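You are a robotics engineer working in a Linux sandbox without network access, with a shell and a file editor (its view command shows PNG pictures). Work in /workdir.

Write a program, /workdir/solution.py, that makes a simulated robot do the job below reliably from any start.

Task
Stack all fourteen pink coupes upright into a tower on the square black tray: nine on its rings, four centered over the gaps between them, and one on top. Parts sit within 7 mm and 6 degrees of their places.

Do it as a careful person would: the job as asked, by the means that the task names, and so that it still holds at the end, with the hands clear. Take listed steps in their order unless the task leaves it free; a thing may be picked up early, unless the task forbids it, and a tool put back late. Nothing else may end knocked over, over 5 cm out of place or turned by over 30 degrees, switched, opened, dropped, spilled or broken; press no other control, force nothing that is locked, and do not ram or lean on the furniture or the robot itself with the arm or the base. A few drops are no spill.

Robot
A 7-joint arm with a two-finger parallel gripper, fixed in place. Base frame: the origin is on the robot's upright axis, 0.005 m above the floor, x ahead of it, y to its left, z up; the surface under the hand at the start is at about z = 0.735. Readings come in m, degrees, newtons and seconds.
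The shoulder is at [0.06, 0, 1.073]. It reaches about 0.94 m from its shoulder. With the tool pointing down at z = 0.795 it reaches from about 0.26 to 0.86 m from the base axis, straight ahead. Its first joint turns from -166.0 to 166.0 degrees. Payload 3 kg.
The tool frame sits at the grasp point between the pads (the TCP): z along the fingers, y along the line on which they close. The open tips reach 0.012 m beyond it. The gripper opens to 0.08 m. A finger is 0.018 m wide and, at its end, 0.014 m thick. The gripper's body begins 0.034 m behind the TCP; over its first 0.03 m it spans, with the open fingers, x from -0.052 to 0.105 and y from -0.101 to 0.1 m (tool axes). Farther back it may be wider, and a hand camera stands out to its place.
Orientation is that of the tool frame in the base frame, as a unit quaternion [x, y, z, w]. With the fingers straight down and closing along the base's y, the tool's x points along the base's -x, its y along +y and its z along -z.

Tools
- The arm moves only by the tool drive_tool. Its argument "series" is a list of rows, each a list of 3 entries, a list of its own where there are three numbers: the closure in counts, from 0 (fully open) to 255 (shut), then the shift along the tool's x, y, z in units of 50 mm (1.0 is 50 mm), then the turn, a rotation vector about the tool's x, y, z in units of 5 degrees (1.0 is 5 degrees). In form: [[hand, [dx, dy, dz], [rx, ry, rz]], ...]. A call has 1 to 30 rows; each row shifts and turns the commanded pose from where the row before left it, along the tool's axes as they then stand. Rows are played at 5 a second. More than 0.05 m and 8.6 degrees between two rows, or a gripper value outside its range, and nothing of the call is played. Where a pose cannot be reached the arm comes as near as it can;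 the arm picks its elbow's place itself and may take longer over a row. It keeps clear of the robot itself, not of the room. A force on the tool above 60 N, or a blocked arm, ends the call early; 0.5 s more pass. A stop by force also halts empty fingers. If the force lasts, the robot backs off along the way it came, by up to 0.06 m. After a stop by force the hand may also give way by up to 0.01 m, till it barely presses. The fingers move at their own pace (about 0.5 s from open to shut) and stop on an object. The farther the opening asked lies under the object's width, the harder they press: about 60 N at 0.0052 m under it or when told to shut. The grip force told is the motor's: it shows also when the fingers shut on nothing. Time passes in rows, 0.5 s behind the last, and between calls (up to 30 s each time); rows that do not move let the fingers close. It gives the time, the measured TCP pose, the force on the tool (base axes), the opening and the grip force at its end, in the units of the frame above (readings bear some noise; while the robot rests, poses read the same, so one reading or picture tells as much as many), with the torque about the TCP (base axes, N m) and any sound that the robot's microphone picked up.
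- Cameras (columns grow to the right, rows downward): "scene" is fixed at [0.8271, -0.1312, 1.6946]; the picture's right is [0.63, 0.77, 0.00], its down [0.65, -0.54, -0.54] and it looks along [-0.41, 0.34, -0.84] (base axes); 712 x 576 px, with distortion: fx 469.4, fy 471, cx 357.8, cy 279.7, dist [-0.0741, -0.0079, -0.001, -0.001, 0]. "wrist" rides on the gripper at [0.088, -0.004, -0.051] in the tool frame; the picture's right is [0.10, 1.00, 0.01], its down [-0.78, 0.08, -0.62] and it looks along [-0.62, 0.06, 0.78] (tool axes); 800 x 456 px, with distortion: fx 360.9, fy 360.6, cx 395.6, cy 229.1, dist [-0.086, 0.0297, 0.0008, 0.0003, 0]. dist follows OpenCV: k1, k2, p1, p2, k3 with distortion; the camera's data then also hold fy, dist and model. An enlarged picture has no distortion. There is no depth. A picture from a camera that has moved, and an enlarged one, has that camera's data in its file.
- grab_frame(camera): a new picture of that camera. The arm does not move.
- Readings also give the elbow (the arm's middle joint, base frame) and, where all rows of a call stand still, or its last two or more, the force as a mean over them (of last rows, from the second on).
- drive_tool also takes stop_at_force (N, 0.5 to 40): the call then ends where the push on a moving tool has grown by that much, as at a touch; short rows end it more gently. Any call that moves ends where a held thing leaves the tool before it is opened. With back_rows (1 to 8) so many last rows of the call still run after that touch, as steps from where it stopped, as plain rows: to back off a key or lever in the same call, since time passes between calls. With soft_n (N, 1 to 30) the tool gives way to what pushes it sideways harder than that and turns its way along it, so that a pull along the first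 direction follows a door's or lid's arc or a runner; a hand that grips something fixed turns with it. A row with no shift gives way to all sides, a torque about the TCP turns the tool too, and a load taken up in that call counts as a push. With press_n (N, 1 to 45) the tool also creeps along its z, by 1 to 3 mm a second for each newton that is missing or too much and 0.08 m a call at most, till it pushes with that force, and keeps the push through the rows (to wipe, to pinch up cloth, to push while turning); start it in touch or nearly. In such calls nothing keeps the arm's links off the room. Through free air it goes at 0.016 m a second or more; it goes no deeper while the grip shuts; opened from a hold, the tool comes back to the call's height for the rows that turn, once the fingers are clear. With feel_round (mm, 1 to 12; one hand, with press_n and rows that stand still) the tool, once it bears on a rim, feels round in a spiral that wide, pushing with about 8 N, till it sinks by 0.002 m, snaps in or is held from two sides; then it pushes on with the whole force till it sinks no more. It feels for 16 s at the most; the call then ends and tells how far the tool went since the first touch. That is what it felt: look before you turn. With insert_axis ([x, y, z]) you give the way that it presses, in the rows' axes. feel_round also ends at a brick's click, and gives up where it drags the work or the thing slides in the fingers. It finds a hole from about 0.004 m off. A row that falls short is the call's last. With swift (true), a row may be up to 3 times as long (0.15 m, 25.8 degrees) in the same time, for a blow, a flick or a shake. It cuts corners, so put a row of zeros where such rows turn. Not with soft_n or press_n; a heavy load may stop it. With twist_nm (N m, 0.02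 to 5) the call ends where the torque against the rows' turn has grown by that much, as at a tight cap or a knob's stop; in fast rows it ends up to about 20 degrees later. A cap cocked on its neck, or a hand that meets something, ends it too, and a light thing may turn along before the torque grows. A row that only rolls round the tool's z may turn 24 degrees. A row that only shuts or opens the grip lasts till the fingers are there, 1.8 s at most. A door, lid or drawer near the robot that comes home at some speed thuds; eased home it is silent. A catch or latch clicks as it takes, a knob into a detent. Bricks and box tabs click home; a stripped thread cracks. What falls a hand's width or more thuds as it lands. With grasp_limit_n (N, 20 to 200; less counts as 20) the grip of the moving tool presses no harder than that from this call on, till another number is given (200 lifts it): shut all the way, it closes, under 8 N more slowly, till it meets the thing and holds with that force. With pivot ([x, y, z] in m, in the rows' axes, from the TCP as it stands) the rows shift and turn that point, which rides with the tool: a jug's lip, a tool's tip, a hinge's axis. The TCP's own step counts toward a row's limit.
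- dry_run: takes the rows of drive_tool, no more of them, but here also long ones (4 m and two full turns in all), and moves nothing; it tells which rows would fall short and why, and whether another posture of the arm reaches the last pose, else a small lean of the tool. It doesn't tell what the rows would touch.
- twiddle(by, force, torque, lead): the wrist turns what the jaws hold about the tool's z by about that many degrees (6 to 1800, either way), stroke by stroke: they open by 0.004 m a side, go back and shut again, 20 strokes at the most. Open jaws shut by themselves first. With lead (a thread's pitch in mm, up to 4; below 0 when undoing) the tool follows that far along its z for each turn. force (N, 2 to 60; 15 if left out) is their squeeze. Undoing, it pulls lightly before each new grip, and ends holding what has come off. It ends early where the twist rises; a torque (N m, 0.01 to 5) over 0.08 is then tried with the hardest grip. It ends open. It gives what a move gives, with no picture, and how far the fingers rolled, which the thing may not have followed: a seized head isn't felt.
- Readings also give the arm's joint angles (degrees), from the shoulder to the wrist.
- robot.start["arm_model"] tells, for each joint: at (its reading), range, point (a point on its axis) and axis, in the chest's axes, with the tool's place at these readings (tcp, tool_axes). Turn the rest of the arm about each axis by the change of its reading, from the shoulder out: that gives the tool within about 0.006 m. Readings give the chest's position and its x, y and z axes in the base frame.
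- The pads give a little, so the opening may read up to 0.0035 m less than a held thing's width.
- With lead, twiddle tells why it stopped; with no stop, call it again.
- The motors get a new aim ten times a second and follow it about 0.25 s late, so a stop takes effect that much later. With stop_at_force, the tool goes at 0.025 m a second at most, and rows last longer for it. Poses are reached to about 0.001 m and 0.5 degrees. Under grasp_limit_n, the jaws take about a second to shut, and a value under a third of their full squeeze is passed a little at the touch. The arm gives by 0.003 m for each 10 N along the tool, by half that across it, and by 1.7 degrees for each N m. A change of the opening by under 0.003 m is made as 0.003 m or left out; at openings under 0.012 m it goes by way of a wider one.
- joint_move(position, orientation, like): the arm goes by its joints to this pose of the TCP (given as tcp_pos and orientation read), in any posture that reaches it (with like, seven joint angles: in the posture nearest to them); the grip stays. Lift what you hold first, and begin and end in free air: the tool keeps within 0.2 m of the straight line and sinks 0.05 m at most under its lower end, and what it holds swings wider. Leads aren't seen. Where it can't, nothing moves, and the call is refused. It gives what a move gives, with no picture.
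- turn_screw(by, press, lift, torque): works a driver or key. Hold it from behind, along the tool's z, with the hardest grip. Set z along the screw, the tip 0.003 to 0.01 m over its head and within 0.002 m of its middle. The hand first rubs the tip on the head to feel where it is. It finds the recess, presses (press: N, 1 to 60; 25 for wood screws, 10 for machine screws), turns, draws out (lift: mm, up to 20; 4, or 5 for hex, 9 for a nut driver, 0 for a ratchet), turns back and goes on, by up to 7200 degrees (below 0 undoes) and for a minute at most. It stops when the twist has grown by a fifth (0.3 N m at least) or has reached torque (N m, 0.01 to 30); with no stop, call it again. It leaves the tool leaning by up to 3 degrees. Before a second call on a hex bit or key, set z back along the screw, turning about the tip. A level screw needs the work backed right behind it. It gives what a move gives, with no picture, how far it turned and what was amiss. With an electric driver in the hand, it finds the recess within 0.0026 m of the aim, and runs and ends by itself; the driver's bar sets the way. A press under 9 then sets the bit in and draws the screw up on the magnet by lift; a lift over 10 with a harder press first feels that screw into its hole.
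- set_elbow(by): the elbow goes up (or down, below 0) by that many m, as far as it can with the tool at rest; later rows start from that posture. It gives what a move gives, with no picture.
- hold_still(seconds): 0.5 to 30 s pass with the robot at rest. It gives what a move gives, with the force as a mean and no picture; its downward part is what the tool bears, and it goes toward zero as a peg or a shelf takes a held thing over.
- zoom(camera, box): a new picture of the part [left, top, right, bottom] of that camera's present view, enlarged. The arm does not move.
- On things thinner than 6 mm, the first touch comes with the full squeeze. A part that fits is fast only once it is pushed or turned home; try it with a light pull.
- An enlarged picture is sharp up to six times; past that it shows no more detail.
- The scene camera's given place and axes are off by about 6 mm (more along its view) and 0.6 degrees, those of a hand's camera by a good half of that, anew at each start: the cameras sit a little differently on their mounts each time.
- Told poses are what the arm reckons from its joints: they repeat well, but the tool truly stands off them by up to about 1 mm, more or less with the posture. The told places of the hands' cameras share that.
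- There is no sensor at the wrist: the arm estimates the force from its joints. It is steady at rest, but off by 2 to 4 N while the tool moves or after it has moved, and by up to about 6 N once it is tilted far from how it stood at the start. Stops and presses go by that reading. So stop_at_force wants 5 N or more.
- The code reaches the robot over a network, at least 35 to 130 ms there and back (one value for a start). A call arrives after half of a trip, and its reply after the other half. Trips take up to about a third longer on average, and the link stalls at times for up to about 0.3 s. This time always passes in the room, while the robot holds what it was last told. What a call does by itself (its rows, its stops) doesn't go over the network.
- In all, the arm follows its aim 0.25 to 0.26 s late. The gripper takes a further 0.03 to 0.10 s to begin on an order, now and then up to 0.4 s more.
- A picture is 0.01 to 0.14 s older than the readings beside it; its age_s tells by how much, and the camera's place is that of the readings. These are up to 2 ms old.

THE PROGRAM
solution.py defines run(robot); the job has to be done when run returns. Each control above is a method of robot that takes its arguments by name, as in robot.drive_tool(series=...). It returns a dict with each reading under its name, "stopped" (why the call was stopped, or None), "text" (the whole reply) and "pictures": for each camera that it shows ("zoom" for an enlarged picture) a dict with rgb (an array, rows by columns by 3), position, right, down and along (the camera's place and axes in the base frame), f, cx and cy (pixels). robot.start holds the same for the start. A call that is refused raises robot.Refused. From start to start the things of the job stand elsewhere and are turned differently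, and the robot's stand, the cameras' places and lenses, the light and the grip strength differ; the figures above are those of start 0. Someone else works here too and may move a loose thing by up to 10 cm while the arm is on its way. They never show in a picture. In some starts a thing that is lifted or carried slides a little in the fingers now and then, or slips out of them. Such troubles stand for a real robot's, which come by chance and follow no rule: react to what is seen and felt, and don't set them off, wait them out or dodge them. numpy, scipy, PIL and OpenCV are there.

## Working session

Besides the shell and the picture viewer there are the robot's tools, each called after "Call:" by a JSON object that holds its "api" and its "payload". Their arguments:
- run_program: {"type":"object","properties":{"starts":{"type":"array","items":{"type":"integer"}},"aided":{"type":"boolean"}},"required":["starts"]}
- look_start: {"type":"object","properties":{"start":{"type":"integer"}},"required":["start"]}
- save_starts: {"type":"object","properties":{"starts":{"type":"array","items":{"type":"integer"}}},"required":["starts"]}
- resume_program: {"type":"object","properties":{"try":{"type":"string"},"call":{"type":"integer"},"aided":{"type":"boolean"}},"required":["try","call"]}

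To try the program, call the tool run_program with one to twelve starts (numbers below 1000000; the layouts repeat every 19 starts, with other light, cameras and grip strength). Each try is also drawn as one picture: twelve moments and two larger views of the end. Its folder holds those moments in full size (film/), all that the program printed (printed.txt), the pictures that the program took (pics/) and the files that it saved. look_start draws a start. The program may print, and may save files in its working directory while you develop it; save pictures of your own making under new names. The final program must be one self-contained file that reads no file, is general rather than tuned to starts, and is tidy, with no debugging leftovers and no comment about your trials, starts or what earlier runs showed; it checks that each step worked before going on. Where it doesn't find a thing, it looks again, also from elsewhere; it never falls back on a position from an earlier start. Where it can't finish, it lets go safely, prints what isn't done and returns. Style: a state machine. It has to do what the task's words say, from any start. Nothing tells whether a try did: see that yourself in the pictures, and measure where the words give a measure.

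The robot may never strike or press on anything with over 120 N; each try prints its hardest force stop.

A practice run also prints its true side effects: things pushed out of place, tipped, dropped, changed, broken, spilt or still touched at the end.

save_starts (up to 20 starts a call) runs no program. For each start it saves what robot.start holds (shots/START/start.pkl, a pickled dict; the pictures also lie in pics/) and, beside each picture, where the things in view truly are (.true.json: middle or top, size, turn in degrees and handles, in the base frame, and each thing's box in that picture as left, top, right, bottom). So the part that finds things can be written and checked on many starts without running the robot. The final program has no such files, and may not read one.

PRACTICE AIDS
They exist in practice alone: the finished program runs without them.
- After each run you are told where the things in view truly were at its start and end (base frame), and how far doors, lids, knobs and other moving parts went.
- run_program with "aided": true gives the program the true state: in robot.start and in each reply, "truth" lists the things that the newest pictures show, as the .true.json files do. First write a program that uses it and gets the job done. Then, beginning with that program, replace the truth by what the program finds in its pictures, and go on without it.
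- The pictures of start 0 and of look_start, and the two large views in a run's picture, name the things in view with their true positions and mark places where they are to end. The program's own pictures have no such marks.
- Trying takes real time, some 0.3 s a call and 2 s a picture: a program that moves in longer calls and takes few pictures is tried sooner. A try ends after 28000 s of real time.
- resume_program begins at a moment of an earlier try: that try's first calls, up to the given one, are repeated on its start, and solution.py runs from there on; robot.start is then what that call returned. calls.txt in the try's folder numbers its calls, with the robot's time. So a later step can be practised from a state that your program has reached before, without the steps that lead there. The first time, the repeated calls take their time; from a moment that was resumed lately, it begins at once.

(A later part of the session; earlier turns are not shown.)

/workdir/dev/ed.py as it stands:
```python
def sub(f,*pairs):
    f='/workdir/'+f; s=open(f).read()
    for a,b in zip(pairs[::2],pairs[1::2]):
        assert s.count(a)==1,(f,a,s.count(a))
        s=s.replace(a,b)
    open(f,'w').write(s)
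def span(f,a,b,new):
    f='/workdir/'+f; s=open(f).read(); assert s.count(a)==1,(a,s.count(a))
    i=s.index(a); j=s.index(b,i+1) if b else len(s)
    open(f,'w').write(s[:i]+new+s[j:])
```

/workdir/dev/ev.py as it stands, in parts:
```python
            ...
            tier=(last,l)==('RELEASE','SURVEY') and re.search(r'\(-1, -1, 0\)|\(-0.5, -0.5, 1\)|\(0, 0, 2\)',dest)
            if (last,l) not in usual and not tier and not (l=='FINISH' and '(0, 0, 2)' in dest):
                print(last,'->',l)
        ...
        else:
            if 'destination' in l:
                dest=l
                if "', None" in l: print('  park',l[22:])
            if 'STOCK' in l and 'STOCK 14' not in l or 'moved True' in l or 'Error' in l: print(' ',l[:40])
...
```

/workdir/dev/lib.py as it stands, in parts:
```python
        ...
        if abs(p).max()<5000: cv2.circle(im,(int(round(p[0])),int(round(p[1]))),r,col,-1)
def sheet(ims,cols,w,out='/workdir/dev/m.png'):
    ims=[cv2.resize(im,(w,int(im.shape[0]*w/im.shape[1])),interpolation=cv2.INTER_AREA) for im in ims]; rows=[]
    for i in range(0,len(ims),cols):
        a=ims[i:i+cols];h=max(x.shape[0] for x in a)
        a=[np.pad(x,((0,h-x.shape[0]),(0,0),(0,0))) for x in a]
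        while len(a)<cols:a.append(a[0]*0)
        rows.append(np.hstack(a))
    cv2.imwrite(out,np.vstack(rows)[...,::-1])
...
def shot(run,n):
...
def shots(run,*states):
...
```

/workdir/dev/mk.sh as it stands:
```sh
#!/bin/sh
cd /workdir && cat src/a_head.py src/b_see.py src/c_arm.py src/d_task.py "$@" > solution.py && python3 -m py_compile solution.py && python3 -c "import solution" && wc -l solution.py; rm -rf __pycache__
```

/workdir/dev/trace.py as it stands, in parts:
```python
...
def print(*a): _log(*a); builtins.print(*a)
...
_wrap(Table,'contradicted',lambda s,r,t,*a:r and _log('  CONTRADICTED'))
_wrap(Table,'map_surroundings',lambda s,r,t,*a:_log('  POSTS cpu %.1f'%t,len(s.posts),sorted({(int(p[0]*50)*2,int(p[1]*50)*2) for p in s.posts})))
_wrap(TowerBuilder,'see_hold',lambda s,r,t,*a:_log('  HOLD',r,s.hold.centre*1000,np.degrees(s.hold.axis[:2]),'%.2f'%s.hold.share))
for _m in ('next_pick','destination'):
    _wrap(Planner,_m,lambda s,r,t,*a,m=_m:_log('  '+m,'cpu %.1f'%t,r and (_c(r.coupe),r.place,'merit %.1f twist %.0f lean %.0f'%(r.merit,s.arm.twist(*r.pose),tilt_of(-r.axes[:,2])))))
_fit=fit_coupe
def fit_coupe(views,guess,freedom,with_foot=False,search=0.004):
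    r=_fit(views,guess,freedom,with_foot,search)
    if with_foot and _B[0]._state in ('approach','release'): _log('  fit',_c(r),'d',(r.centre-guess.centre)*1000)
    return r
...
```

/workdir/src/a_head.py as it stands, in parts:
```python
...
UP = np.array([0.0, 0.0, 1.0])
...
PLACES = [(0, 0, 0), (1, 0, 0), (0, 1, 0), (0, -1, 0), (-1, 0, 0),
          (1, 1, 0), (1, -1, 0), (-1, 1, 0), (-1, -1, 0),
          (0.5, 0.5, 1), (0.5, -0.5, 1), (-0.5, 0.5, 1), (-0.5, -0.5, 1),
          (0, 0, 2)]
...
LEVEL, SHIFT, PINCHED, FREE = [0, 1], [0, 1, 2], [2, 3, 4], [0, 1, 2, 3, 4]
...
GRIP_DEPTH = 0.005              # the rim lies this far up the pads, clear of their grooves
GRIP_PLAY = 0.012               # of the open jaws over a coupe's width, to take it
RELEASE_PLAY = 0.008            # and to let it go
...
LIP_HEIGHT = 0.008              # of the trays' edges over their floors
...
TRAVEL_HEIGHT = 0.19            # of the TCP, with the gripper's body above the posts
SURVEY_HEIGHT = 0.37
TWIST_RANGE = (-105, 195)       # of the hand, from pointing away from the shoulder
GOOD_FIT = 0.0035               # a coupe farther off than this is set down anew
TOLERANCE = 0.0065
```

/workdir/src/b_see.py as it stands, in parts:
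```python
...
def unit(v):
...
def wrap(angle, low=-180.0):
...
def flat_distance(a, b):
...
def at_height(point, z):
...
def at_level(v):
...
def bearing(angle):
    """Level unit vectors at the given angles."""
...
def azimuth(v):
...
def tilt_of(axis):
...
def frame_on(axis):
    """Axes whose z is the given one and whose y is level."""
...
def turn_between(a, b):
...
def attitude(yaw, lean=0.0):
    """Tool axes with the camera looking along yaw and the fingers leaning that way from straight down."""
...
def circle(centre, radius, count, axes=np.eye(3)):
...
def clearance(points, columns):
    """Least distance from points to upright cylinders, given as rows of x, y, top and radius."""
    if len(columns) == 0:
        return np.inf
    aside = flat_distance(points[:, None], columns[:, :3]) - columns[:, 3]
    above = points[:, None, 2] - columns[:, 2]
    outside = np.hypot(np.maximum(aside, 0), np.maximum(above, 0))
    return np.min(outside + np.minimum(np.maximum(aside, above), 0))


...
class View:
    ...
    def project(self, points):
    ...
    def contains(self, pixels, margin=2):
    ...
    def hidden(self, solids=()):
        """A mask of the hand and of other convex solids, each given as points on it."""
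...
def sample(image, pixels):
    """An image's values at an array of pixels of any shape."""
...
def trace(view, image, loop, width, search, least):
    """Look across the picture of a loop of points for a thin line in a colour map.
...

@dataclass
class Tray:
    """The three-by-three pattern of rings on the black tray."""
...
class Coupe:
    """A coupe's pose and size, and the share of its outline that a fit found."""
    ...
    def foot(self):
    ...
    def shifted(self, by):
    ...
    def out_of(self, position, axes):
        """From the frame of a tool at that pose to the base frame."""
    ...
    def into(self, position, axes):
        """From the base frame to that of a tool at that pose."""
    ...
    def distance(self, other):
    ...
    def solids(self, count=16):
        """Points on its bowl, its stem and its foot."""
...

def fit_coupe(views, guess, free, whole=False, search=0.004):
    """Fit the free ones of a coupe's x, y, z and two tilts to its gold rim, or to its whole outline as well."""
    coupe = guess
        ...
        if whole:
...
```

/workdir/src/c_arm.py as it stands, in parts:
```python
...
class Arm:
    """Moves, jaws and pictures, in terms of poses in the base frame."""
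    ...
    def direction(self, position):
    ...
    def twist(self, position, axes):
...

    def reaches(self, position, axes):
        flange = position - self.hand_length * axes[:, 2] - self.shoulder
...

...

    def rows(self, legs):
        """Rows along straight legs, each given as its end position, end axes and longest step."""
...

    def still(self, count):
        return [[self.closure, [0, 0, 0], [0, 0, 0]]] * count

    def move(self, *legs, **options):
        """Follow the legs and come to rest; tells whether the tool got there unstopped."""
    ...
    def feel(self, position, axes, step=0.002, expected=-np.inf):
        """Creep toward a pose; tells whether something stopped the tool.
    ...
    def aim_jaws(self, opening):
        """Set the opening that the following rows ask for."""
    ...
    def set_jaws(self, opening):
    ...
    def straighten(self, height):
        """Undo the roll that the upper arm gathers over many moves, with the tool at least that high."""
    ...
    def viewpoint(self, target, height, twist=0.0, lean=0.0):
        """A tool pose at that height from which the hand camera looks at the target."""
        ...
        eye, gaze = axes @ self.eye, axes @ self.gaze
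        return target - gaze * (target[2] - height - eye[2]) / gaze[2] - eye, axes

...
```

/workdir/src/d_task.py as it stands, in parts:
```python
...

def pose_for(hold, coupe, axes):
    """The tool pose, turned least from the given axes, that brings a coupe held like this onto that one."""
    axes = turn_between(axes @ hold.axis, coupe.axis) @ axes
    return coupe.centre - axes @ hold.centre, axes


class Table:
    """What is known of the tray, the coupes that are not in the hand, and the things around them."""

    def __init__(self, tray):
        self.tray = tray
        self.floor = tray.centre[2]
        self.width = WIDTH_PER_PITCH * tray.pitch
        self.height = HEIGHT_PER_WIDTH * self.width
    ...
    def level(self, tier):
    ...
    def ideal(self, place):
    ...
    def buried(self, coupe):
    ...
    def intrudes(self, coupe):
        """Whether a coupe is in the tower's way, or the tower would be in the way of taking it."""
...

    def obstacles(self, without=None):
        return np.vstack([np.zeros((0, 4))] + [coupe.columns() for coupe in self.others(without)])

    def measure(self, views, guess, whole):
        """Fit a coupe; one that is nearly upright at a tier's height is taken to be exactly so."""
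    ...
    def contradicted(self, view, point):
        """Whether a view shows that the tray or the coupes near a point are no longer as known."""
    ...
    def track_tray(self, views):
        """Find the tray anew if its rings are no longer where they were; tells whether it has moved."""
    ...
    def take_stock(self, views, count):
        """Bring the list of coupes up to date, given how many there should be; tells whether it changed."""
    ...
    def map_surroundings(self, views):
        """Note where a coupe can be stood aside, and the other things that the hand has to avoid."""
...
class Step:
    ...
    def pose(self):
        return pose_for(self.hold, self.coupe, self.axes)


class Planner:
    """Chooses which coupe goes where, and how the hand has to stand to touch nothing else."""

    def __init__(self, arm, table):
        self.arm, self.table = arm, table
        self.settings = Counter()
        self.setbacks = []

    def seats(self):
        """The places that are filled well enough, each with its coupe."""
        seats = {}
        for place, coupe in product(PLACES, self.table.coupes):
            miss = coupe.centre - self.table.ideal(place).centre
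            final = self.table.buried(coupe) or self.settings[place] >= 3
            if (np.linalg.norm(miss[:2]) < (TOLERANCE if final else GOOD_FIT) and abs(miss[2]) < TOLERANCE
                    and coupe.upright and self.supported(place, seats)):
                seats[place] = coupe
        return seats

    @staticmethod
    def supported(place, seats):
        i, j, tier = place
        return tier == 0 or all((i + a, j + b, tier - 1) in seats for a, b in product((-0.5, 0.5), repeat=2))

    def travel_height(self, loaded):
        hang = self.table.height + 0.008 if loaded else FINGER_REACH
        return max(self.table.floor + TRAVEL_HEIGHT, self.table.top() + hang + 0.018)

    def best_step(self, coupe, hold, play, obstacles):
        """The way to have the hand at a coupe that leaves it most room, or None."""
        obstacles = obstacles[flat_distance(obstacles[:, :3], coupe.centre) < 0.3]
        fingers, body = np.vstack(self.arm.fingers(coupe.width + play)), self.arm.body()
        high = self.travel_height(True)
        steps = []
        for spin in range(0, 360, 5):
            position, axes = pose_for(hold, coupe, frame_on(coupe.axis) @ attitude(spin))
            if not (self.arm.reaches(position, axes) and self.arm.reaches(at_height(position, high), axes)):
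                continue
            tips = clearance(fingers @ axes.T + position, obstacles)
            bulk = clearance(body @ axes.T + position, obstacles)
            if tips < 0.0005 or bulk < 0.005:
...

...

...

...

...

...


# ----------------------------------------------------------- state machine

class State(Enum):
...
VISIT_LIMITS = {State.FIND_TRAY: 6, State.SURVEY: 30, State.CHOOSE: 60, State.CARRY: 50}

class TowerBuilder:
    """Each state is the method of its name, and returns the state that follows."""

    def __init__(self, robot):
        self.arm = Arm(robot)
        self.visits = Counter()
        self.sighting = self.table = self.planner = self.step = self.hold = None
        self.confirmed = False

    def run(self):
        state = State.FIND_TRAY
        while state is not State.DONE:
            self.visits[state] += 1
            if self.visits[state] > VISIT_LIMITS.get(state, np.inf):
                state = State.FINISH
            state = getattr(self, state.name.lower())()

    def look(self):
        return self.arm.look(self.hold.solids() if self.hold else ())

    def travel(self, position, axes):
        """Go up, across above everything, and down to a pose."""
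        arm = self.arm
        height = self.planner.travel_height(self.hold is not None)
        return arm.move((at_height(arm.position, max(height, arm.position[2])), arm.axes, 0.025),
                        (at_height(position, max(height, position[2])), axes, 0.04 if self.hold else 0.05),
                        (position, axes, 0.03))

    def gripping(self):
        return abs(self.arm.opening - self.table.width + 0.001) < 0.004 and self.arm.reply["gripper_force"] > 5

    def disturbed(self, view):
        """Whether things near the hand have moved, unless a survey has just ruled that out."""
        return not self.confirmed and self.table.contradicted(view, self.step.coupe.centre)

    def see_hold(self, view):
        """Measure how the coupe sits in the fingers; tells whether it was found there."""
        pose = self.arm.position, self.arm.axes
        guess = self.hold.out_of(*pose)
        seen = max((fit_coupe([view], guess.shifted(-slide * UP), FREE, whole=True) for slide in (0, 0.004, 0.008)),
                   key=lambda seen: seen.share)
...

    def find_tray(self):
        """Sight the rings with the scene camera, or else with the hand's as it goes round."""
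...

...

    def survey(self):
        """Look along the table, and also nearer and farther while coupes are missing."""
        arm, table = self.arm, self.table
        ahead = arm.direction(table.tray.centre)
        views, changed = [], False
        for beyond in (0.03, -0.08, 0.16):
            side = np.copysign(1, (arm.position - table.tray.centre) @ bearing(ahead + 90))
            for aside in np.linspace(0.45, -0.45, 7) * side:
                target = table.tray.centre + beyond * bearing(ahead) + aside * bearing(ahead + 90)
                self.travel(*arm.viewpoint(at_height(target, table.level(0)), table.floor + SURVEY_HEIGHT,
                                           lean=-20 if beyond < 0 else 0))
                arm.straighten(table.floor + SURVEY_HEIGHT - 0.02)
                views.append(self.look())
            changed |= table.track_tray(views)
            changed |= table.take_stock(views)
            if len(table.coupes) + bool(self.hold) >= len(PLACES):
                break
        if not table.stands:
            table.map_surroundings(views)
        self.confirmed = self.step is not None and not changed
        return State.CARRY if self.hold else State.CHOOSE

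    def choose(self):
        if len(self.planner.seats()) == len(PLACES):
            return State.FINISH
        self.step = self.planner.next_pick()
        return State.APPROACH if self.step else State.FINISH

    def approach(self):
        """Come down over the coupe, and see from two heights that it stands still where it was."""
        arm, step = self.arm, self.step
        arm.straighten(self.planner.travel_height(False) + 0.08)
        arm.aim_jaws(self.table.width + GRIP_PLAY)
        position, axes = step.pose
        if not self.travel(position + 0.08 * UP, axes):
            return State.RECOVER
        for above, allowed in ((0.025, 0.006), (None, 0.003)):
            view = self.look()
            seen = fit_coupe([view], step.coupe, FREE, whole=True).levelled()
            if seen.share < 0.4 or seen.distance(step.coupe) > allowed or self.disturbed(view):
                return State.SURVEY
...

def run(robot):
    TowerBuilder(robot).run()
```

```bash
cd /workdir && cp -r src dev/src_010b && cat > /tmp/e1.py <<'EOF'
import sys; sys.path.insert(0,'/workdir/dev')
from ed import *
sub('src/b_see.py','''    if len(columns) == 0:
        return np.inf
    aside''','''    aside''','''    return np.min(outside + np.minimum(np.maximum(aside, above), 0))''','''    return np.min(outside + np.minimum(np.maximum(aside, above), 0), initial=np.inf)''')
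span('src/c_arm.py','    def reaches(self','    @staticmethod\n    def fingers','''    def overreach(self, position, axes):
        flange = position - self.hand_length * axes[:, 2] - self.shoulder
        along = flange @ axes[:, 2]
        stretch = np.hypot(along, np.linalg.norm(flange - along * axes[:, 2]) - self.hand_offset)
        return max(stretch - self.span + 0.012, 0)

    def reaches(self, position, axes):
        return not self.overreach(position, axes) and TWIST_RANGE[0] <= self.twist(position, axes) <= TWIST_RANGE[1]

    def within_reach(self, position, axes):
        """The pose, drawn toward the shoulder if it lies too far out."""
        return position - 1.2 * self.overreach(position, axes) * bearing(self.direction(position)), axes

''')
span('src/c_arm.py','    def rows(self','    def still(self','''    def path(self, start, end, step, turn=8):
        """Poses along the straight way between two, the hand turning within its range of twist."""
        yaws = [self.twist(*pose) + self.direction(pose[0]) for pose in (start, end)]
        leans = [Rotation.from_matrix(attitude(yaw).T @ pose[1]).as_rotvec(degrees=True)
                 for yaw, pose in zip(yaws, (start, end))]
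        angle = abs(yaws[1] - yaws[0]) + np.linalg.norm(leans[1] - leans[0])
        count = int(max(np.linalg.norm(end[0] - start[0]) / step, angle / turn)) + 1
        for share in np.arange(1, count + 1) / count:
            position, yaw, lean = (a + share * (b - a) for a, b in ((start[0], end[0]), yaws, leans))
            yield position, attitude(yaw) @ Rotation.from_rotvec(lean, degrees=True).as_matrix()

    def rows(self, legs, turn=8):
        """Rows along straight legs, each given as its end position, end axes and longest step."""
        poses = [(self.position, self.axes)]
        for *end, step in legs:
            poses += list(self.path(poses[-1], end, step, turn))
        return [[self.closure, ((after - position) @ axes / 0.05).tolist(),
                 (Rotation.from_matrix(axes.T @ turned).as_rotvec(degrees=True) / 5).tolist()]
                for (position, axes), (after, turned) in zip(poses, poses[1:])]

    def can_follow(self, *poses):
        """Whether the joints allow the way through these poses."""
        rows = self.rows([(*pose, 0.2) for pose in poses], turn=25)
        return "every row is in reach" in self.robot.dry_run(series=rows)["text"]

''')
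sub('src/c_arm.py','''        return target - gaze * (target[2] - height - eye[2]) / gaze[2] - eye, axes''','''        return self.within_reach(target - gaze * (target[2] - height - eye[2]) / gaze[2] - eye, axes)''')

sub('src/d_task.py','''    def obstacles(self, without=None):
        return np.vstack([np.zeros((0, 4))] + [coupe.columns() for coupe in self.others(without)])

''','')
sub('src/b_see.py','''def fit_coupe(''','''def columns_of(coupes):
    return np.vstack([np.zeros((0, 4))] + [coupe.columns() for coupe in coupes])


def fit_coupe(''')
span('src/d_task.py','class Planner:','# ----------------------------------------------------------- state machine','''class Planner:
    """Chooses which coupe goes where, and how the hand has to stand to touch nothing else."""

    def __init__(self, arm, table):
        self.arm, self.table = arm, table
        self.hand = np.vstack([*arm.fingers(table.width + GRIP_PLAY), arm.body()])
        self.settings = Counter()
        self.setbacks = []
        self.reserved = np.zeros((0, 3))

    def seats(self):
        """The places that are filled well enough, each with its coupe."""
        seats = {}
        for place, coupe in product(PLACES, self.table.coupes):
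            miss = coupe.centre - self.table.ideal(place).centre
            final = self.table.buried(coupe) or self.settings[place] >= 3
            if (np.linalg.norm(miss[:2]) < (TOLERANCE if final else GOOD_FIT) and abs(miss[2]) < TOLERANCE
                    and coupe.upright and self.supported(place, seats) and not self.in_way(coupe)):
                seats[place] = coupe
        return seats

    @staticmethod
    def supported(place, seats):
        i, j, tier = place
        return tier == 0 or all((i + a, j + b, tier - 1) in seats for a, b in product((-0.5, 0.5), repeat=2))

    def in_way(self, coupe):
        """Whether a coupe stands where the hand has to be to take a fallen one."""
        return coupe.upright and clearance(self.reserved, coupe.columns()) < 0.006

    def crossing(self, position, axes, hold=None):
        """The ends of the lowest clear way from above the hand to above a pose."""
        arm, table = self.arm, self.table
        points = np.vstack([self.hand, *(hold.solids() if hold else ())])
        obstacles = np.vstack([columns_of(table.coupes), table.scenery])
        for height in table.floor + np.arange(TRAVEL_HEIGHT, SURVEY_HEIGHT, 0.015):
            start, end = (arm.within_reach(at_height(spot, max(height, spot[2])), way)
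                          for spot, way in ((arm.position, arm.axes), (position, axes)))
            tall = obstacles[obstacles[:, 2] > height - 0.12]
            if all(clearance(points @ way.T + spot, tall) > 0.022 for spot, way in [start, *arm.path(start, end, 0.02)]):
                break
        return start, end

    def steps(self, coupe, hold, play, others):
        """The ways to have the hand at a coupe among others, each rated by the room that it leaves."""
        arm, table = self.arm, self.table
        obstacles, scenery = (columns[flat_distance(columns[:, :3], coupe.centre) < 0.3]
                              for columns in (columns_of(others), table.scenery))
        obstacles = np.vstack([obstacles, [*at_height(coupe.centre, table.floor + LIP_HEIGHT), 1.0]])
        parts = np.vstack(arm.fingers(coupe.width + play)), arm.body()
        for spin in range(0, 360, 5):
            position, axes = pose_for(hold, coupe, frame_on(coupe.axis) @ attitude(spin))
            if not (arm.reaches(position, axes) and arm.reaches(at_height(position, table.level(2.4)), axes)):
                continue
            fingers, body = (part @ axes.T + position for part in parts)
            tips, bulk = clearance(fingers, obstacles), clearance(body, obstacles)
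            if tips < 0.0005 or bulk < 0.005:
                continue
            failed = sum(flat_distance(spot, position) < 0.02 and way @ axes[:, 1] > 0.95
                         for spot, way in self.setbacks)
            awry = abs(wrap(azimuth(axes[:, 1]) - 90 - arm.direction(table.tray.centre)))
            room = 1000 * min(tips, 0.007) + 200 * min(bulk, 0.02) + 1000 * min(clearance(body, scenery), 0.012)
            yield Step(coupe, hold, axes, room - 0.012 * awry - 4 * failed - 0.25 * slant_of(hold)
                       - 10 * flat_distance(coupe.centre, table.tray.centre))

    def feasible(self, steps):
        """The distinct steps that the arm can carry out, the best first."""
        tried = []
        for step in sorted(steps, key=lambda step: -step.merit):
            position, axes = step.pose
            if any(coupe is step.coupe and np.sum(way * axes) > 2.9 for coupe, way in tried):
                continue
            tried.append((step.coupe, axes))
            if tilt_of(-axes[:, 2]) < 10 or self.arm.can_follow(*self.crossing(position, axes), (position, axes)):
                yield step

    def picks(self, coupe, slants, others):
        """Ways to take a coupe across its rim, with the fingers at those angles to its axis."""
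        for slant in slants:
            axis = UP @ attitude(0, slant)
            yield from self.steps(coupe, Coupe(GRIP_DEPTH * axis, axis, coupe.width, 1.0), GRIP_PLAY, others)

    def seating(self, hold, taken=None):
        """The step that puts a well-held coupe on the first place that is ready for it, or None."""
        if slant_of(hold) > 28 or hold.share < FOUND:
            return None
        seats, others = self.seats(), self.table.others(taken)
        for place in PLACES:
            if place in seats or not self.supported(place, seats):
                continue
            goal = self.table.ideal(place)
            for neighbour in (seats[other] for other in seats if other[2] == place[2]):
                squeeze = goal.width + 0.0015 - goal.distance(neighbour)
                goal = goal.shifted(np.clip(squeeze, 0, 0.002) * unit(at_level(goal.centre - neighbour.centre)))
            if self.has_room(goal, others, -0.002):
                for step in self.feasible(self.steps(goal, hold, RELEASE_PLAY, others)):
                    return replace(step, place=place)
        return None

    def parking(self, hold, taken=None):
        """The step that stands a held coupe aside, where it can be taken from straight above, or None."""
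        others = self.table.others(taken)
        stands = [stand for stand in self.table.stands if self.has_room(stand, others, 0.01)
                  and self.arm.reaches(stand.centre * [1.05, 1.05, 1], attitude(azimuth(stand.centre)))]
        return next(self.feasible(step for stand in stands for step in self.steps(stand, hold, GRIP_PLAY, others)), None)

    def has_room(self, goal, others, gap):
        return (clearance(goal.foot[None] + 0.6 * goal.width * UP, columns_of(others)) > goal.width / 2 + gap
                and not self.in_way(goal))

    def useful(self, picks):
        """The best of the picks after which the coupe can be put in a better place, or None."""
        for step in self.feasible(picks):
            awkward = self.table.intrudes(step.coupe) or self.in_way(step.coupe) or slant_of(step.hold) > 1
            if self.seating(step.hold, step.coupe) or awkward and self.parking(step.hold, step.coupe):
                return step
        return None

    def reserve(self):
        """Keep free the least crowded room from which a coupe that has fallen by the tower can be taken."""
        table = self.table
        fallen = [coupe for coupe in table.coupes if not coupe.upright]
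        picks = [step for coupe in fallen if table.intrudes(coupe)
                 for step in self.picks(coupe, SLANTS, [other for other in fallen if other is not coupe])]
        for step in picks:
            self.reserved = step.place_points(self.hand)
            step.merit -= 10 * sum(self.in_way(coupe) * (1 + 2 * table.buried(coupe)) for coupe in table.coupes)
        self.reserved = np.zeros((0, 3))
        step = self.useful(picks)
        if step:
            self.reserved = step.place_points(self.hand)

    def next_pick(self):
        """The best coupe to move next; those in the way come first, and a straight grip before a slanted one."""
        table = self.table
        self.reserve()
        seated = self.seats().values()
        loose = [coupe for coupe in table.coupes if coupe not in seated and not table.buried(coupe)]
        urgent = [coupe for coupe in loose if table.intrudes(coupe) or self.in_way(coupe)]
        for coupes, slants in product((urgent, loose), ([0], SLANTS)):
            step = self.useful(step for coupe in coupes for step in self.picks(coupe, slants, table.others(coupe)))
            if step:
                return step
        return None


''')
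sub('src/d_task.py','''        return pose_for(self.hold, self.coupe, self.axes)
''','''        return pose_for(self.hold, self.coupe, self.axes)

    def place_points(self, points):
        """From the tool's frame at this step to the base frame."""
        position, axes = self.pose
        return points @ axes.T + position
''','''def pose_for(hold, coupe, axes):
    """The tool pose, turned least from the given axes, that brings a coupe held like this onto that one."""
    axes = turn_between(axes @ hold.axis, coupe.axis) @ axes
    return coupe.centre - axes @ hold.centre, axes


''','','''@dataclass
class Step:''','''def pose_for(hold, coupe, axes):
    """The tool pose, turned least from the given axes, that brings a coupe held like this onto that one."""
    axes = turn_between(axes @ hold.axis, coupe.axis) @ axes
    return coupe.centre - axes @ hold.centre, axes


def slant_of(hold):
    """The angle between the fingers and the axis of the coupe that they hold."""
    return tilt_of(-hold.axis)


@dataclass
class Step:''')
sub('src/a_head.py','''GOOD_FIT =''','''SLANTS = range(-72, 73, 8)      # of the fingers to a coupe's axis, where a straight grip will not do
FOUND = 0.38                    # share of a coupe's outline that a picture has to show
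GOOD_FIT =''')
EOF
python3 /tmp/e1.py; grep -h "every row" -r runs/*/log.txt runs/*/printed.txt | head -3; grep -h "dry" -r runs/*/log.txt | head -5; cat dev/t10.py
```

```text
{'stopped': None, 'text': 'every row is in reach', 'every row is in reach': '', 'pictures': {}}
{'stopped': None, 'text': 'every row is in reach', 'every row is in reach': '', 'pictures': {}}
{'stopped': None, 'text': 'every row is in reach', 'every row is in reach': '', 'pictures': {}}
import lib
from lib import *
data=[]
for run in (13,31,8,10,41,42):
    for n in shots(run,'set_down')[:28]:
        v=shot(run,n); p,R=v.d['p'],v.d['R']
        if tilt_of(-R[:,2])>4: continue
        t=min([t for t in v.d['truth'] if t['name']=='tasting coupe'],key=lambda t:np.linalg.norm(t['centre']-p+.035*UP))
        b=cv2.GaussianBlur(v.rgb.astype(np.float32),(0,0),.6)/150
        sl=[cv2.Sobel(b,-1,dx,1-dx,scale=.125) for dx in (0,1)]; v.edge2=np.sqrt(np.sqrt(np.sum(sl[0]**2+sl[1]**2,axis=2)))
        v.logs=v.pink=v.light=v.rgb=v.d['cam']=None
        data.append((run,v,np.array(t['centre']),t['tilt']))
def ev(free,tag):
    E=[];runs=[]
    for run,v,c,tl in data:
        p,R=v.d['p'],v.d['R']; g=Coupe(-.005*UP,-UP,v.hold.width).out_of(p,R)
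        f=fit_coupe([v],g,free,True) if free else g
        mid=(f.centre+f.foot)/2; H=HEIGHT_PER_WIDTH*f.width
        E.append([*((mid-c)@R*1000),*np.degrees(f.axis@R)[:2],f.share]); runs.append(run)
    E=np.array(E); runs=np.array(runs); print(tag,free,'mean',E.mean(0),'sd',E.std(0),'min',E[:,-1].min().round(2),'x by run',np.array([E[runs==r,0].mean() for r in sorted(set(runs))]),'z',np.array([E[runs==r,2].mean() for r in sorted(set(runs))]))
ev(None,'nominal'); ev(FREE,'log'); ev(PINCHED,'log')
for d in data: d[1].edge=d[1].edge2
ev(FREE,'lin'); ev(PINCHED,'lin')
for rc in ((.495,.02),(.495,.028),(.489,.028)):
    lib.RIM_CIRCLE=rc; ev(FREE,rc); ev(PINCHED,rc)
```

```bash
cd /workdir && cat > /tmp/e2.py <<'EOF'
import sys; sys.path.insert(0,'/workdir/dev')
from ed import *
span('src/d_task.py','class TowerBuilder:','    def find_tray(self)','''class TowerBuilder:
    """Each state is the method of its name, and returns the state that follows."""

    def __init__(self, robot):
        self.arm = Arm(robot)
        self.visits = Counter()
        self.previous = self.sighting = self.table = self.planner = self.step = self.hold = None
        self.confirmed = False

    def run(self):
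        state = State.FIND_TRAY
        while state is not State.DONE:
            self.visits[state] += 1
            if self.visits[state] > VISIT_LIMITS.get(state, np.inf):
                state = State.FINISH
            try:
                following = getattr(self, state.name.lower())()
            except self.arm.robot.Refused as refusal:
                print(f"A call was refused in state {state.name}: {refusal}")
                following = State.DONE if state is State.FINISH else State.FINISH
            self.previous, state = state, following

    def look(self):
        return self.arm.look(self.hold.solids() if self.hold else ())

    def travel(self, position, axes, descend=True):
        """Go up, across above everything, and down to a pose."""
        start, end = self.planner.crossing(position, axes, self.hold)
        legs = [(*start, 0.025), (*end, 0.04 if self.hold else 0.05)]
        return self.arm.move(*legs, (position, axes, 0.03)) if descend else self.arm.move(*legs)

    def climb(self):
        """Go straight up to where nothing can be in the way, whatever has changed on the table."""
        arm = self.arm
        arm.move((*arm.within_reach(at_height(arm.position, self.table.floor + SURVEY_HEIGHT), arm.axes), 0.025))

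    def gripping(self):
        return abs(self.arm.opening - self.table.width + 0.001) < 0.004 and self.arm.reply["gripper_force"] > 5

    def disturbed(self, view):
        """Whether things near the hand have moved, unless a survey has just ruled that out."""
        return not self.confirmed and self.table.contradicted(view, self.step.coupe.centre)

    def see_hold(self, view):
        """Measure how the coupe sits in the fingers, where it may have slid or swung."""
        position, axes = self.arm.position, self.arm.axes
        guess, fits = self.hold.out_of(position, axes), []
        for swing, slide in product((0, 8, -8, 16, -16, 24, -24), (0, 0.004, 0.008)):
            axis = Rotation.from_rotvec(swing * axes[:, 1], degrees=True).apply(guess.axis)
            fits.append(fit_coupe([view], Coupe(guess.centre - slide * UP, axis, guess.width), PINCHED, whole=True))
            if fits[-1].share > 1.5 * FOUND:
                break
        seen = max(fits, key=lambda fit: fit.share)
        self.hold = seen.into(position, axes) if seen.share > FOUND else replace(self.hold, share=0.0)

''')
span('src/d_task.py','    def survey(self)','def run(robot)','''    def survey(self):
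        """Look along the table, and also nearer and farther while coupes are missing."""
        arm, table = self.arm, self.table
        ahead = arm.direction(table.tray.centre)
        views, changed, count = [], False, len(PLACES) - bool(self.hold)
        self.climb()
        for beyond in (0.03, -0.08, 0.16):
            side = np.copysign(1, (arm.position - table.tray.centre) @ bearing(ahead + 90))
            for aside in np.linspace(0.45, -0.45, 7) * side:
                target = table.tray.centre + beyond * bearing(ahead) + aside * bearing(ahead + 90)
                arm.move((*arm.viewpoint(at_height(target, table.level(0)), table.floor + SURVEY_HEIGHT,
                                         lean=-20 if beyond < 0 else 0), 0.05))
                arm.straighten(table.floor + SURVEY_HEIGHT - 0.02)
                views.append(self.look())
            changed |= table.track_tray(views)
            changed |= table.take_stock(views, count)
            if len(table.coupes) == count:
                break
        if not table.stands:
            table.map_surroundings(views)
        self.confirmed = self.previous is State.RECOVER and not changed
        return State.CARRY if self.hold else State.CHOOSE

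    def choose(self):
        self.step = self.planner.next_pick()
        if self.step:
            return State.APPROACH
        return State.FINISH if self.previous is State.SURVEY else State.SURVEY

    def approach(self):
        """Come down over the coupe, and see from two heights that it rests where it was."""
        arm, step = self.arm, self.step
        arm.straighten(self.table.floor + 0.3)
        arm.aim_jaws(self.table.width + GRIP_PLAY)
        position, axes = step.pose
        if not self.travel(position + 0.08 * UP, axes):
            return State.RECOVER
        for above, allowed in ((0.025, 0.006), (None, 0.003)):
            view = self.look()
            seen = fit_coupe([view], step.coupe, LEVEL, whole=True)
            if seen.share < FOUND or seen.distance(step.coupe) > allowed or self.disturbed(view):
                return State.RECOVER
            step.coupe.centre = seen.centre
            if step.coupe in self.planner.seats().values():
                return State.CHOOSE
            position, axes = step.pose
            if above and arm.feel(position + above * UP, axes, 0.005):
                return State.RECOVER
        return State.GRASP

    def grasp(self):
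        arm, step = self.arm, self.step
        if arm.feel(*step.pose, 0.003):
            return State.RECOVER
        arm.set_jaws(0)
        if not self.gripping():
            return State.RECOVER
        self.table.coupes.remove(step.coupe)
        self.hold = step.hold
        return State.CARRY

    def carry(self):
        self.step = self.planner.seating(self.hold) or self.planner.parking(self.hold)
        if not self.step:
            return State.FINISH
        position, axes = self.step.pose
        arrived = self.travel(position + 0.03 * UP, axes, descend=False)
        return State.SET_DOWN if arrived and self.gripping() else State.RECOVER

    def set_down(self):
        """Lower the coupe by what the camera shows of it, till its foot is felt to stand."""
        arm, step = self.arm, self.step
        leeway = 0.003 if step.place else 0.01
        for _ in range(5):
            view = self.look()
            self.see_hold(view)
            if self.disturbed(view):
                return State.RECOVER
            if self.hold.axis @ step.hold.axis < 0.995 or step.place and self.hold.share < FOUND:
                return State.CARRY
            position, axes = pose_for(self.hold, step.coupe, step.axes)
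            above = arm.position[2] - position[2]
            if above > 0.01:
                arm.move((position + above * UP, axes, 0.01))
            if above > 0.04:
                if arm.feel(position + 0.025 * UP, axes, 0.005):
                    return State.RECOVER
            elif (arm.feel(position - (leeway + 0.005) * UP, axes, expected=position[2])
                  and abs(arm.position[2] - position[2]) < leeway):
                return State.RELEASE if self.gripping() else State.RECOVER
            if not self.gripping():
                break
        return State.RECOVER

    def release(self):
        """Open, slide the pads off the rim, and see that the coupe has stayed where it was put."""
        arm, table, step = self.arm, self.table, self.step
        position, axes = arm.position, arm.axes
        arm.set_jaws(table.width + RELEASE_PLAY)
        self.hold, self.confirmed = None, False
        self.planner.settings[step.place] += 1
        for wipe in (0.003, 0.005, 0.007):
            arm.move((position - wipe * UP, axes, 0.003), (position + 0.02 * UP, axes, 0.006))
            view = self.look()
            stayed = fit_coupe([view], step.coupe, LEVEL, whole=True, search=0.006)
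            clinging = fit_coupe([view], step.coupe.shifted(0.02 * UP), SHIFT, whole=True, search=0.006)
            if clinging.share < max(stayed.share, FOUND):
                break
        if stayed.share < FOUND or stayed.distance(step.coupe) > GOOD_FIT:
            return State.SURVEY
        table.coupes.append(stayed)
        tier_full = step.place and len(self.planner.seats()) in (9, 13)
        return State.SURVEY if tier_full else State.CHOOSE

    def recover(self):
        """After a slip, a bump or a miss: free the hand and look at everything again."""
        arm = self.arm
        self.planner.setbacks.append((arm.position, arm.axes[:, 1]))
        if not self.gripping():
            self.hold = None
            arm.set_jaws(self.table.width + RELEASE_PLAY)
        return State.SURVEY

    def finish(self):
        """Leave nothing in the hand, take it clear, and tell what is not done."""
        arm = self.arm
        if not self.table:
            print("Not done: the tray was not found, so no coupe is stacked.")
            return State.DONE
        missing = len(PLACES) - len(self.planner.seats())
        print(f"Not done: {missing} of the tower's places lack an upright coupe." if missing else "The tower stands.")
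        if self.hold:
            self.step = self.planner.parking(self.hold)
            if self.step:
                position, axes = self.step.pose
                self.travel(position + 0.03 * UP, axes)
            arm.feel(at_height(arm.position, self.table.floor), arm.axes)
            arm.set_jaws(self.table.width + RELEASE_PLAY)
        self.climb()
        arm.move((*arm.viewpoint(self.table.tray.centre, self.table.floor + SURVEY_HEIGHT, lean=5), 0.05))
        return State.DONE


''')
sub('dev/trace.py',"len(s.posts),sorted({(int(p[0]*50)*2,int(p[1]*50)*2) for p in s.posts})","len(s.scenery),sorted({(int(p[0]*50)*2,int(p[1]*50)*2) for p in s.scenery if p[2]>s.floor+.15})",
"('next_pick','destination')","('next_pick','seating','parking')",
"""def fit_coupe(views,guess,freedom,with_foot=False,search=0.004):
    r=_fit(views,guess,freedom,with_foot,search)
    if with_foot and""","""def fit_coupe(views,guess,freedom,whole=False,search=0.004):
    r=_fit(views,guess,freedom,whole,search)
    if whole and""","'  HOLD',r,","'  HOLD',")
sub('dev/ev.py',"""if 'destination' in l:
                dest=l
                if "', None" in l: print('  park',l[22:])""","""if last=='CARRY' and ('seating' in l or 'parking' in l):
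                dest=l
                if 'parking' in l: print('  park',l[18:])""","if (last,l) not in usual and not tier and not (l=='FINISH' and '(0, 0, 2)' in dest):","if (last,l) not in usual and not tier and not (last=='CHOOSE' and l in('FINISH','SURVEY') and '(0, 0, 2)' in dest):")
EOF
python3 /tmp/e2.py && dev/mk.sh dev/trace.py
```

```text
1384 solution.py
```

Call:
{"api": "run_program", "payload": {"starts": [43,44,45], "aided": true}}

```text
start 43: the program ran to its end; ended at 524 s after 325 calls; force stops 0; side effects: none; picture: runs/011_start43/film.png
truly, at the start (base frame, m): square drip tray middle [0.392, 0.353, 0.753], turned -43.0 degrees; tasting coupe middle [0.11, 0.68, 0.79], turned 68.0 degrees; tasting coupe middle [0.091, 0.603, 0.79], turned -107.0 degrees; tasting coupe middle [0.189, 0.644, 0.79], turned -139.0 degrees; tasting coupe middle [0.149, 0.558, 0.79], turned 10.0 degrees; tasting coupe middle [0.223, 0.574, 0.79], turned -53.0 degrees; tasting coupe middle [0.227, 0.48, 0.79], turned 108.0 degrees; tasting coupe middle [0.315, 0.519, 0.79], turned 150.0 degrees; tasting coupe middle [0.558, 0.236, 0.79], turned -25.0 degrees; tasting coupe middle [0.545, 0.164, 0.79], turned 176.0 degrees; tasting coupe middle [0.619, 0.183, 0.79], turned -76.0 degrees; tasting coupe middle [0.599, 0.104, 0.79], turned -139.0 degrees; tasting coupe middle [0.699, 0.134, 0.79], turned 129.0 degrees; tasting coupe middle [0.663, 0.07, 0.79], turned -14.0 degrees; tasting coupe middle [0.761, 0.091, 0.79], turned 59.0 degrees; serving tray middle [0.625, 0.136, 0.753], turned -39.0 degrees
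truly, at the end (base frame, m): square drip tray middle [0.392, 0.353, 0.753], turned -43.0 degrees; tasting coupe middle [0.346, 0.351, 0.866], turned 67.0 degrees; tasting coupe middle [0.393, 0.265, 0.789], turned -147.0 degrees; tasting coupe middle [0.391, 0.353, 0.944], turned -144.0 degrees; tasting coupe middle [0.304, 0.348, 0.789], turned 93.0 degrees; tasting coupe middle [0.389, 0.441, 0.789], turned -23.0 degrees; tasting coupe middle [0.432, 0.398, 0.789], turned 108.0 degrees; tasting coupe middle [0.391, 0.352, 0.789], turned 150.0 degrees; tasting coupe middle [0.345, 0.393, 0.789], turned -10.0 degrees; tasting coupe middle [0.347, 0.306, 0.789], turned 146.0 degrees; tasting coupe middle [0.437, 0.312, 0.789], turned -121.0 degrees; tasting coupe middle [0.479, 0.356, 0.789], turned -155.0 degrees; tasting coupe middle [0.436, 0.356, 0.866], turned 108.0 degrees; tasting coupe middle [0.39, 0.397, 0.866], turned -14.0 degrees; tasting coupe middle [0.394, 0.309, 0.866], turned 19.0 degrees
The tower stands.
FIN1 CAL1 SUR4 CHO16 APP14 GRA14 CAR14 SET14 REL14 FIN1
WORST 3.0 0

start 44: the program ran to its end; ended at 543 s after 331 calls; force stops 0; side effects: none; picture: runs/011_start44/film.png
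truly, at the start (base frame, m): square drip tray middle [0.466, 0.355, 0.753], turned -48.0 degrees; tasting coupe middle [0.167, 0.709, 0.79], turned -51.0 degrees; tasting coupe middle [0.165, 0.634, 0.79], turned -40.0 degrees; tasting coupe middle [0.238, 0.633, 0.79], turned -126.0 degrees; tasting coupe middle [0.222, 0.551, 0.79], turned 125.0 degrees; tasting coupe middle [0.288, 0.581, 0.79], turned -68.0 degrees; tasting coupe middle [0.281, 0.472, 0.79], turned -59.0 degrees; tasting coupe middle [0.362, 0.489, 0.79], turned -60.0 degrees; tasting coupe middle [0.671, 0.236, 0.79], turned -74.0 degrees; tasting coupe middle [0.622, 0.174, 0.79], turned 88.0 degrees; tasting coupe middle [0.727, 0.171, 0.79], turned -77.0 degrees; tasting coupe middle [0.669, 0.116, 0.79], turned -56.0 degrees; tasting coupe middle [0.755, 0.1, 0.79], turned -4.0 degrees; tasting coupe middle [0.742, 0.029, 0.79], turned -136.0 degrees; tasting coupe middle [0.817, 0.038, 0.79], turned 48.0 degrees; serving tray middle [0.707, 0.121, 0.753], turned -54.0 degrees
truly, at the end (base frame, m): square drip tray middle [0.466, 0.355, 0.753], turned -48.0 degrees; tasting coupe middle [0.463, 0.311, 0.866], turned -92.0 degrees; tasting coupe middle [0.509, 0.354, 0.866], turned -85.0 degrees; tasting coupe middle [0.46, 0.267, 0.789], turned -166.0 degrees; tasting coupe middle [0.419, 0.311, 0.789], turned 125.0 degrees; tasting coupe middle [0.554, 0.351, 0.789], turned -74.0 degrees; tasting coupe middle [0.512, 0.396, 0.789], turned -59.0 degrees; tasting coupe middle [0.466, 0.354, 0.789], turned -61.0 degrees; tasting coupe middle [0.425, 0.4, 0.789], turned -5.0 degrees; tasting coupe middle [0.506, 0.309, 0.789], turned 8.0 degrees; tasting coupe middle [0.377, 0.359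, 0.789], turned -142.0 degrees; tasting coupe middle [0.471, 0.442, 0.789], turned -6.0 degrees; tasting coupe middle [0.467, 0.398, 0.866], turned -5.0 degrees; tasting coupe middle [0.421, 0.355, 0.866], turned -137.0 degrees; tasting coupe middle [0.465, 0.355, 0.943], turned 48.0 degrees
The tower stands.
FIN1 CAL1 SUR5 CHO17 APP15 GRA14 CAR14 SET14 REL14 REC1 FIN1
WORST 2.5 0

start 45: the program ran to its end; ended at 548 s after 324 calls; force stops 0; side effects: none; picture: runs/011_start45/film.png
truly, at the start (base frame, m): square drip tray middle [0.413, 0.348, 0.741], turned -41.0 degrees; tasting coupe middle [0.147, 0.698, 0.778], turned 19.0 degrees; tasting coupe middle [0.097, 0.608, 0.778], turned 118.0 degrees; tasting coupe middle [0.166, 0.624, 0.778], turned 64.0 degrees; tasting coupe middle [0.153, 0.547, 0.778], turned -41.0 degrees; tasting coupe middle [0.237, 0.556, 0.778], turned -147.0 degrees; tasting coupe middle [0.199, 0.491, 0.778], turned 45.0 degrees; tasting coupe middle [0.278, 0.489, 0.778], turned 128.0 degrees; tasting coupe middle [0.558, 0.193, 0.778], turned -51.0 degrees; tasting coupe middle [0.515, 0.13, 0.778], turned 76.0 degrees; tasting coupe middle [0.608, 0.136, 0.778], turned 110.0 degrees; tasting coupe middle [0.585, 0.064, 0.778], turned -43.0 degrees; tasting coupe middle [0.669, 0.061, 0.778], turned 66.0 degrees; tasting coupe middle [0.664, -0.025, 0.778], turned -95.0 degrees; tasting coupe middle [0.735, -0.01, 0.778], turned 88.0 degrees; gold z letter middle [0.412, 0.564, 0.773], turned -44.0 degrees
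truly, at the end (base frame, m): square drip tray middle [0.413, 0.348, 0.741], turned -41.0 degrees; tasting coupe middle [0.369, 0.343, 0.852], turned 18.0 degrees; tasting coupe middle [0.455, 0.351, 0.852], turned 74.0 degrees; tasting coupe middle [0.419, 0.262, 0.777], turned 20.0 degrees; tasting coupe middle [0.328, 0.342, 0.777], turned -16.0 degrees; tasting coupe middle [0.459, 0.308, 0.777], turned 167.0 degrees; tasting coupe middle [0.408, 0.433, 0.777], turned 60.0 degrees; tasting coupe middle [0.452, 0.394, 0.777], turned 174.0 degrees; tasting coupe middle [0.367, 0.389, 0.777], turned -136.0 degrees; tasting coupe middle [0.412, 0.348, 0.777], turned 76.0 degrees; tasting coupe middle [0.373, 0.302, 0.777], turned 110.0 degrees; tasting coupe middle [0.499, 0.354, 0.777], turned -82.0 degrees; tasting coupe middle [0.409, 0.39, 0.852], turned 66.0 degrees; tasting coupe middle [0.417, 0.304, 0.852], turned -44.0 degrees; tasting coupe middle [0.413, 0.347, 0.927], turned 88.0 degrees
The tower stands.
FIN1 CAL1 SUR5 CHO17 APP15 GRA14 CAR14 SET14 REL14 REC1 FIN1
WORST 2.2 0
```

```bash
cd /workdir && python3 dev/ev.py 5 011_; grep -h "POSTS\|ERRS" runs/011_*/log.txt | cut -c1-400; grep -h HOLD runs/011_start43/log.txt | head -30; grep -h "  fit" runs/011_*/log.txt | awk '{for(i=1;i<=NF;i++) if($i ~ /^s0/) print substr($i,1,4)}' | sort | uniq -c
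```

```text
== 011_start43
    STOCK 13 changed True cpu 1.8 [664.2  
== 011_start44
APPROACH -> RECOVER
     fit [756.1 99.5 827.9] t0 s0.58 d [-0.7 0.2 0. ]
     TRUE tasting coupe [0.7, 0.112, 0.79] 0
     #199 drive t346 [755.6 100.1 847.3] F [0.9, -0.3, 1.0] op 0.0714 0.0
     #200 pic
     fit [757. 97.8 827.9] t0 s0.04 d [ 0.9 -1.7 0. ]
== 011_start45
APPROACH -> RECOVER
     fit [147.1 698.4 814.6] t0 s0.59 d [ 1.6 -1. 0. ]
     TRUE tasting coupe [0.115, 0.649, 0.778] 0
     #228 drive t408 [147.6 698.6 835.3] F [1.7, -1.1, 1.3] op 0.0702 0.0
     #229 pic
     fit [146.6 698.8 814.6] t0 s0.21 d [-0.5 0.5 0. ]
  POSTS cpu 2.4 328 [(18, 20), (22, 14), (24, 14), (26, 70)]
ERRS [(1.4, 0), (2.9, 0), (3.0, 0), (1.9, 0), (2.5, 0), (0.6, 0), (1.6, 0), (2.0, 0), (2.2, 0), (0.5, 0), (1.5, 0), (1.8, 0), (0.5, 0), (1.3, 0)]
  POSTS cpu 1.3 387 [(38, 68), (38, 70)]
ERRS [(1.0, 0), (0.8, 0), (1.6, 0), (1.8, 0), (2.3, 0), (1.2, 0), (0.6, 0), (1.1, 0), (1.4, 0), (1.7, 0), (1.7, 0), (2.5, 0), (0.7, 0), (1.1, 0)]
  POSTS cpu 1.5 145 [(30, 68), (30, 70), (34, 14), (34, 16), (36, 14)]
ERRS [(1.0, 0), (1.0, 0), (1.0, 0), (0.0, 0), (0.0, 0), (1.5, 0), (0.1, 0), (1.1, 0), (0.1, 0), (1.4, 0), (1.0, 0), (2.2, 0), (1.4, 0), (1.0, 0)]
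  HOLD [-0. -0. -5.] [0.7 0.7] 0.69
  HOLD [ 0.   0.  -5.2] [0.6 0.4] 0.74
  HOLD [ 0.   0.  -5.2] [ 0.3 -0.2] 0.74
  HOLD [ 0.   0.  -5.2] [ 0.4 -0.2] 0.76
  HOLD [-0.   0.  -5.4] [ 1.  -0.2] 0.69
  HOLD [ 0.  -0.  -5.7] [ 0.7 -0.3] 0.72
  HOLD [-0.   0.  -5.4] [0.3 0. ] 0.81
  HOLD [-0.   0.  -4.9] [0.4 0.3] 0.76
  HOLD [-0.  -0.  -4.4] [0.6 0.3] 0.77
  HOLD [-0.  -0.  -4.5] [0.6 0. ] 0.79
  HOLD [-0.  -0.  -5.4] [0.4 0.1] 0.86
  HOLD [-0.  -0.  -5.4] [0.4 0.1] 0.78
  HOLD [-0.  0. -6.] [ 0.4 -0. ] 0.77
  HOLD [ 0.   0.  -6.3] [ 0.5 -0. ] 0.79
  HOLD [ 0.  -0.  -5.2] [-1.2  0.8] 0.52
  HOLD [-0.   0.  -5.6] [-1.7  0.6] 0.55
  HOLD [ 0.   0.  -5.7] [0.6 0.2] 0.74
  HOLD [ 0.   0.  -5.7] [0.3 0.4] 0.69
  HOLD [-0.   0.  -5.1] [ 0.5 -0.2] 0.81
  HOLD [-0.   0.  -4.9] [ 0.5 -0.2] 0.77
  HOLD [ 0.  -0.  -5.9] [0.8 0.1] 0.72
  HOLD [ 0.  -0.  -5.9] [0.9 0.4] 0.71
  HOLD [ 0.   0.  -5.5] [ 0.1 -0.3] 0.82
  HOLD [ 0.   0.  -5.7] [ 0.3 -0.3] 0.78
  HOLD [ 0.   0.  -5.8] [0.5 0.4] 0.72
  HOLD [ 0.   0.  -5.9] [0.4 0.4] 0.79
  HOLD [ 0.   0.  -4.6] [ 0.7 -0.1] 0.74
      1 s0.0
      6 s0.1
     33 s0.2
      4 s0.3
      5 s0.4
     34 s0.5
     46 s0.6
     33 s0.7
     10 s0.8
```

```bash
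cd /workdir && cat > dev/t15.py <<'EOF'
from lib import *
def topview(vs,t,cell=.002):
    a=azimuth(t.tray.centre); u,w=np.meshgrid(np.arange(.42,-.3,-cell),np.arange(.66,-.66,-cell),indexing='ij')
    P=t.tray.centre+u[...,None]*bearing(a)+w[...,None]*bearing(a+90)
    im=np.zeros(P.shape,np.uint8); best=np.full(u.shape,9e9)
    for v in vs:
        px=v.project(P); d=np.where(v.contains(px)&(sample(v.hidden(),px)==0),np.abs(px[...,0]-400),9e9)
        m=d<best; im[m]=sample(v.rgb,px)[m]; best=np.minimum(best,d)
    def px(p): d=p[:3]-t.tray.centre; return int((.66-d@bearing(a+90))/cell),int((.42-d@bearing(a))/cell)
    return im,px
if __name__=='__main__':
  ims=[]
  for run in map(int,sys.argv[1:]):
    vs=[shot(run,n) for n in shots(run,'survey')[:7]]; t=vs[0].table; t.take_stock(vs,14); t.map_surroundings(vs); print(run,len(t.coupes))
    im,px=topview(vs,t)
    for p in sorted(t.scenery,key=lambda p:p[2]):
        h=p[2]-t.floor; cv2.circle(im,px(p),2,(255,0,0) if h>.15 else (255,255,0) if h>.07 else (0,255,0) if h>.05 else (0,0,255),-1)
    for c in t.coupes: cv2.circle(im,px(c.centre),14,(255,0,255),1)
    ims.append(im)
  sheet(ims,2,700)
EOF
cd dev && python3 t15.py 43 44 45 8 31 41
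```

```text
43 13
44 14
45 14
8 14
31 13
41 14
```

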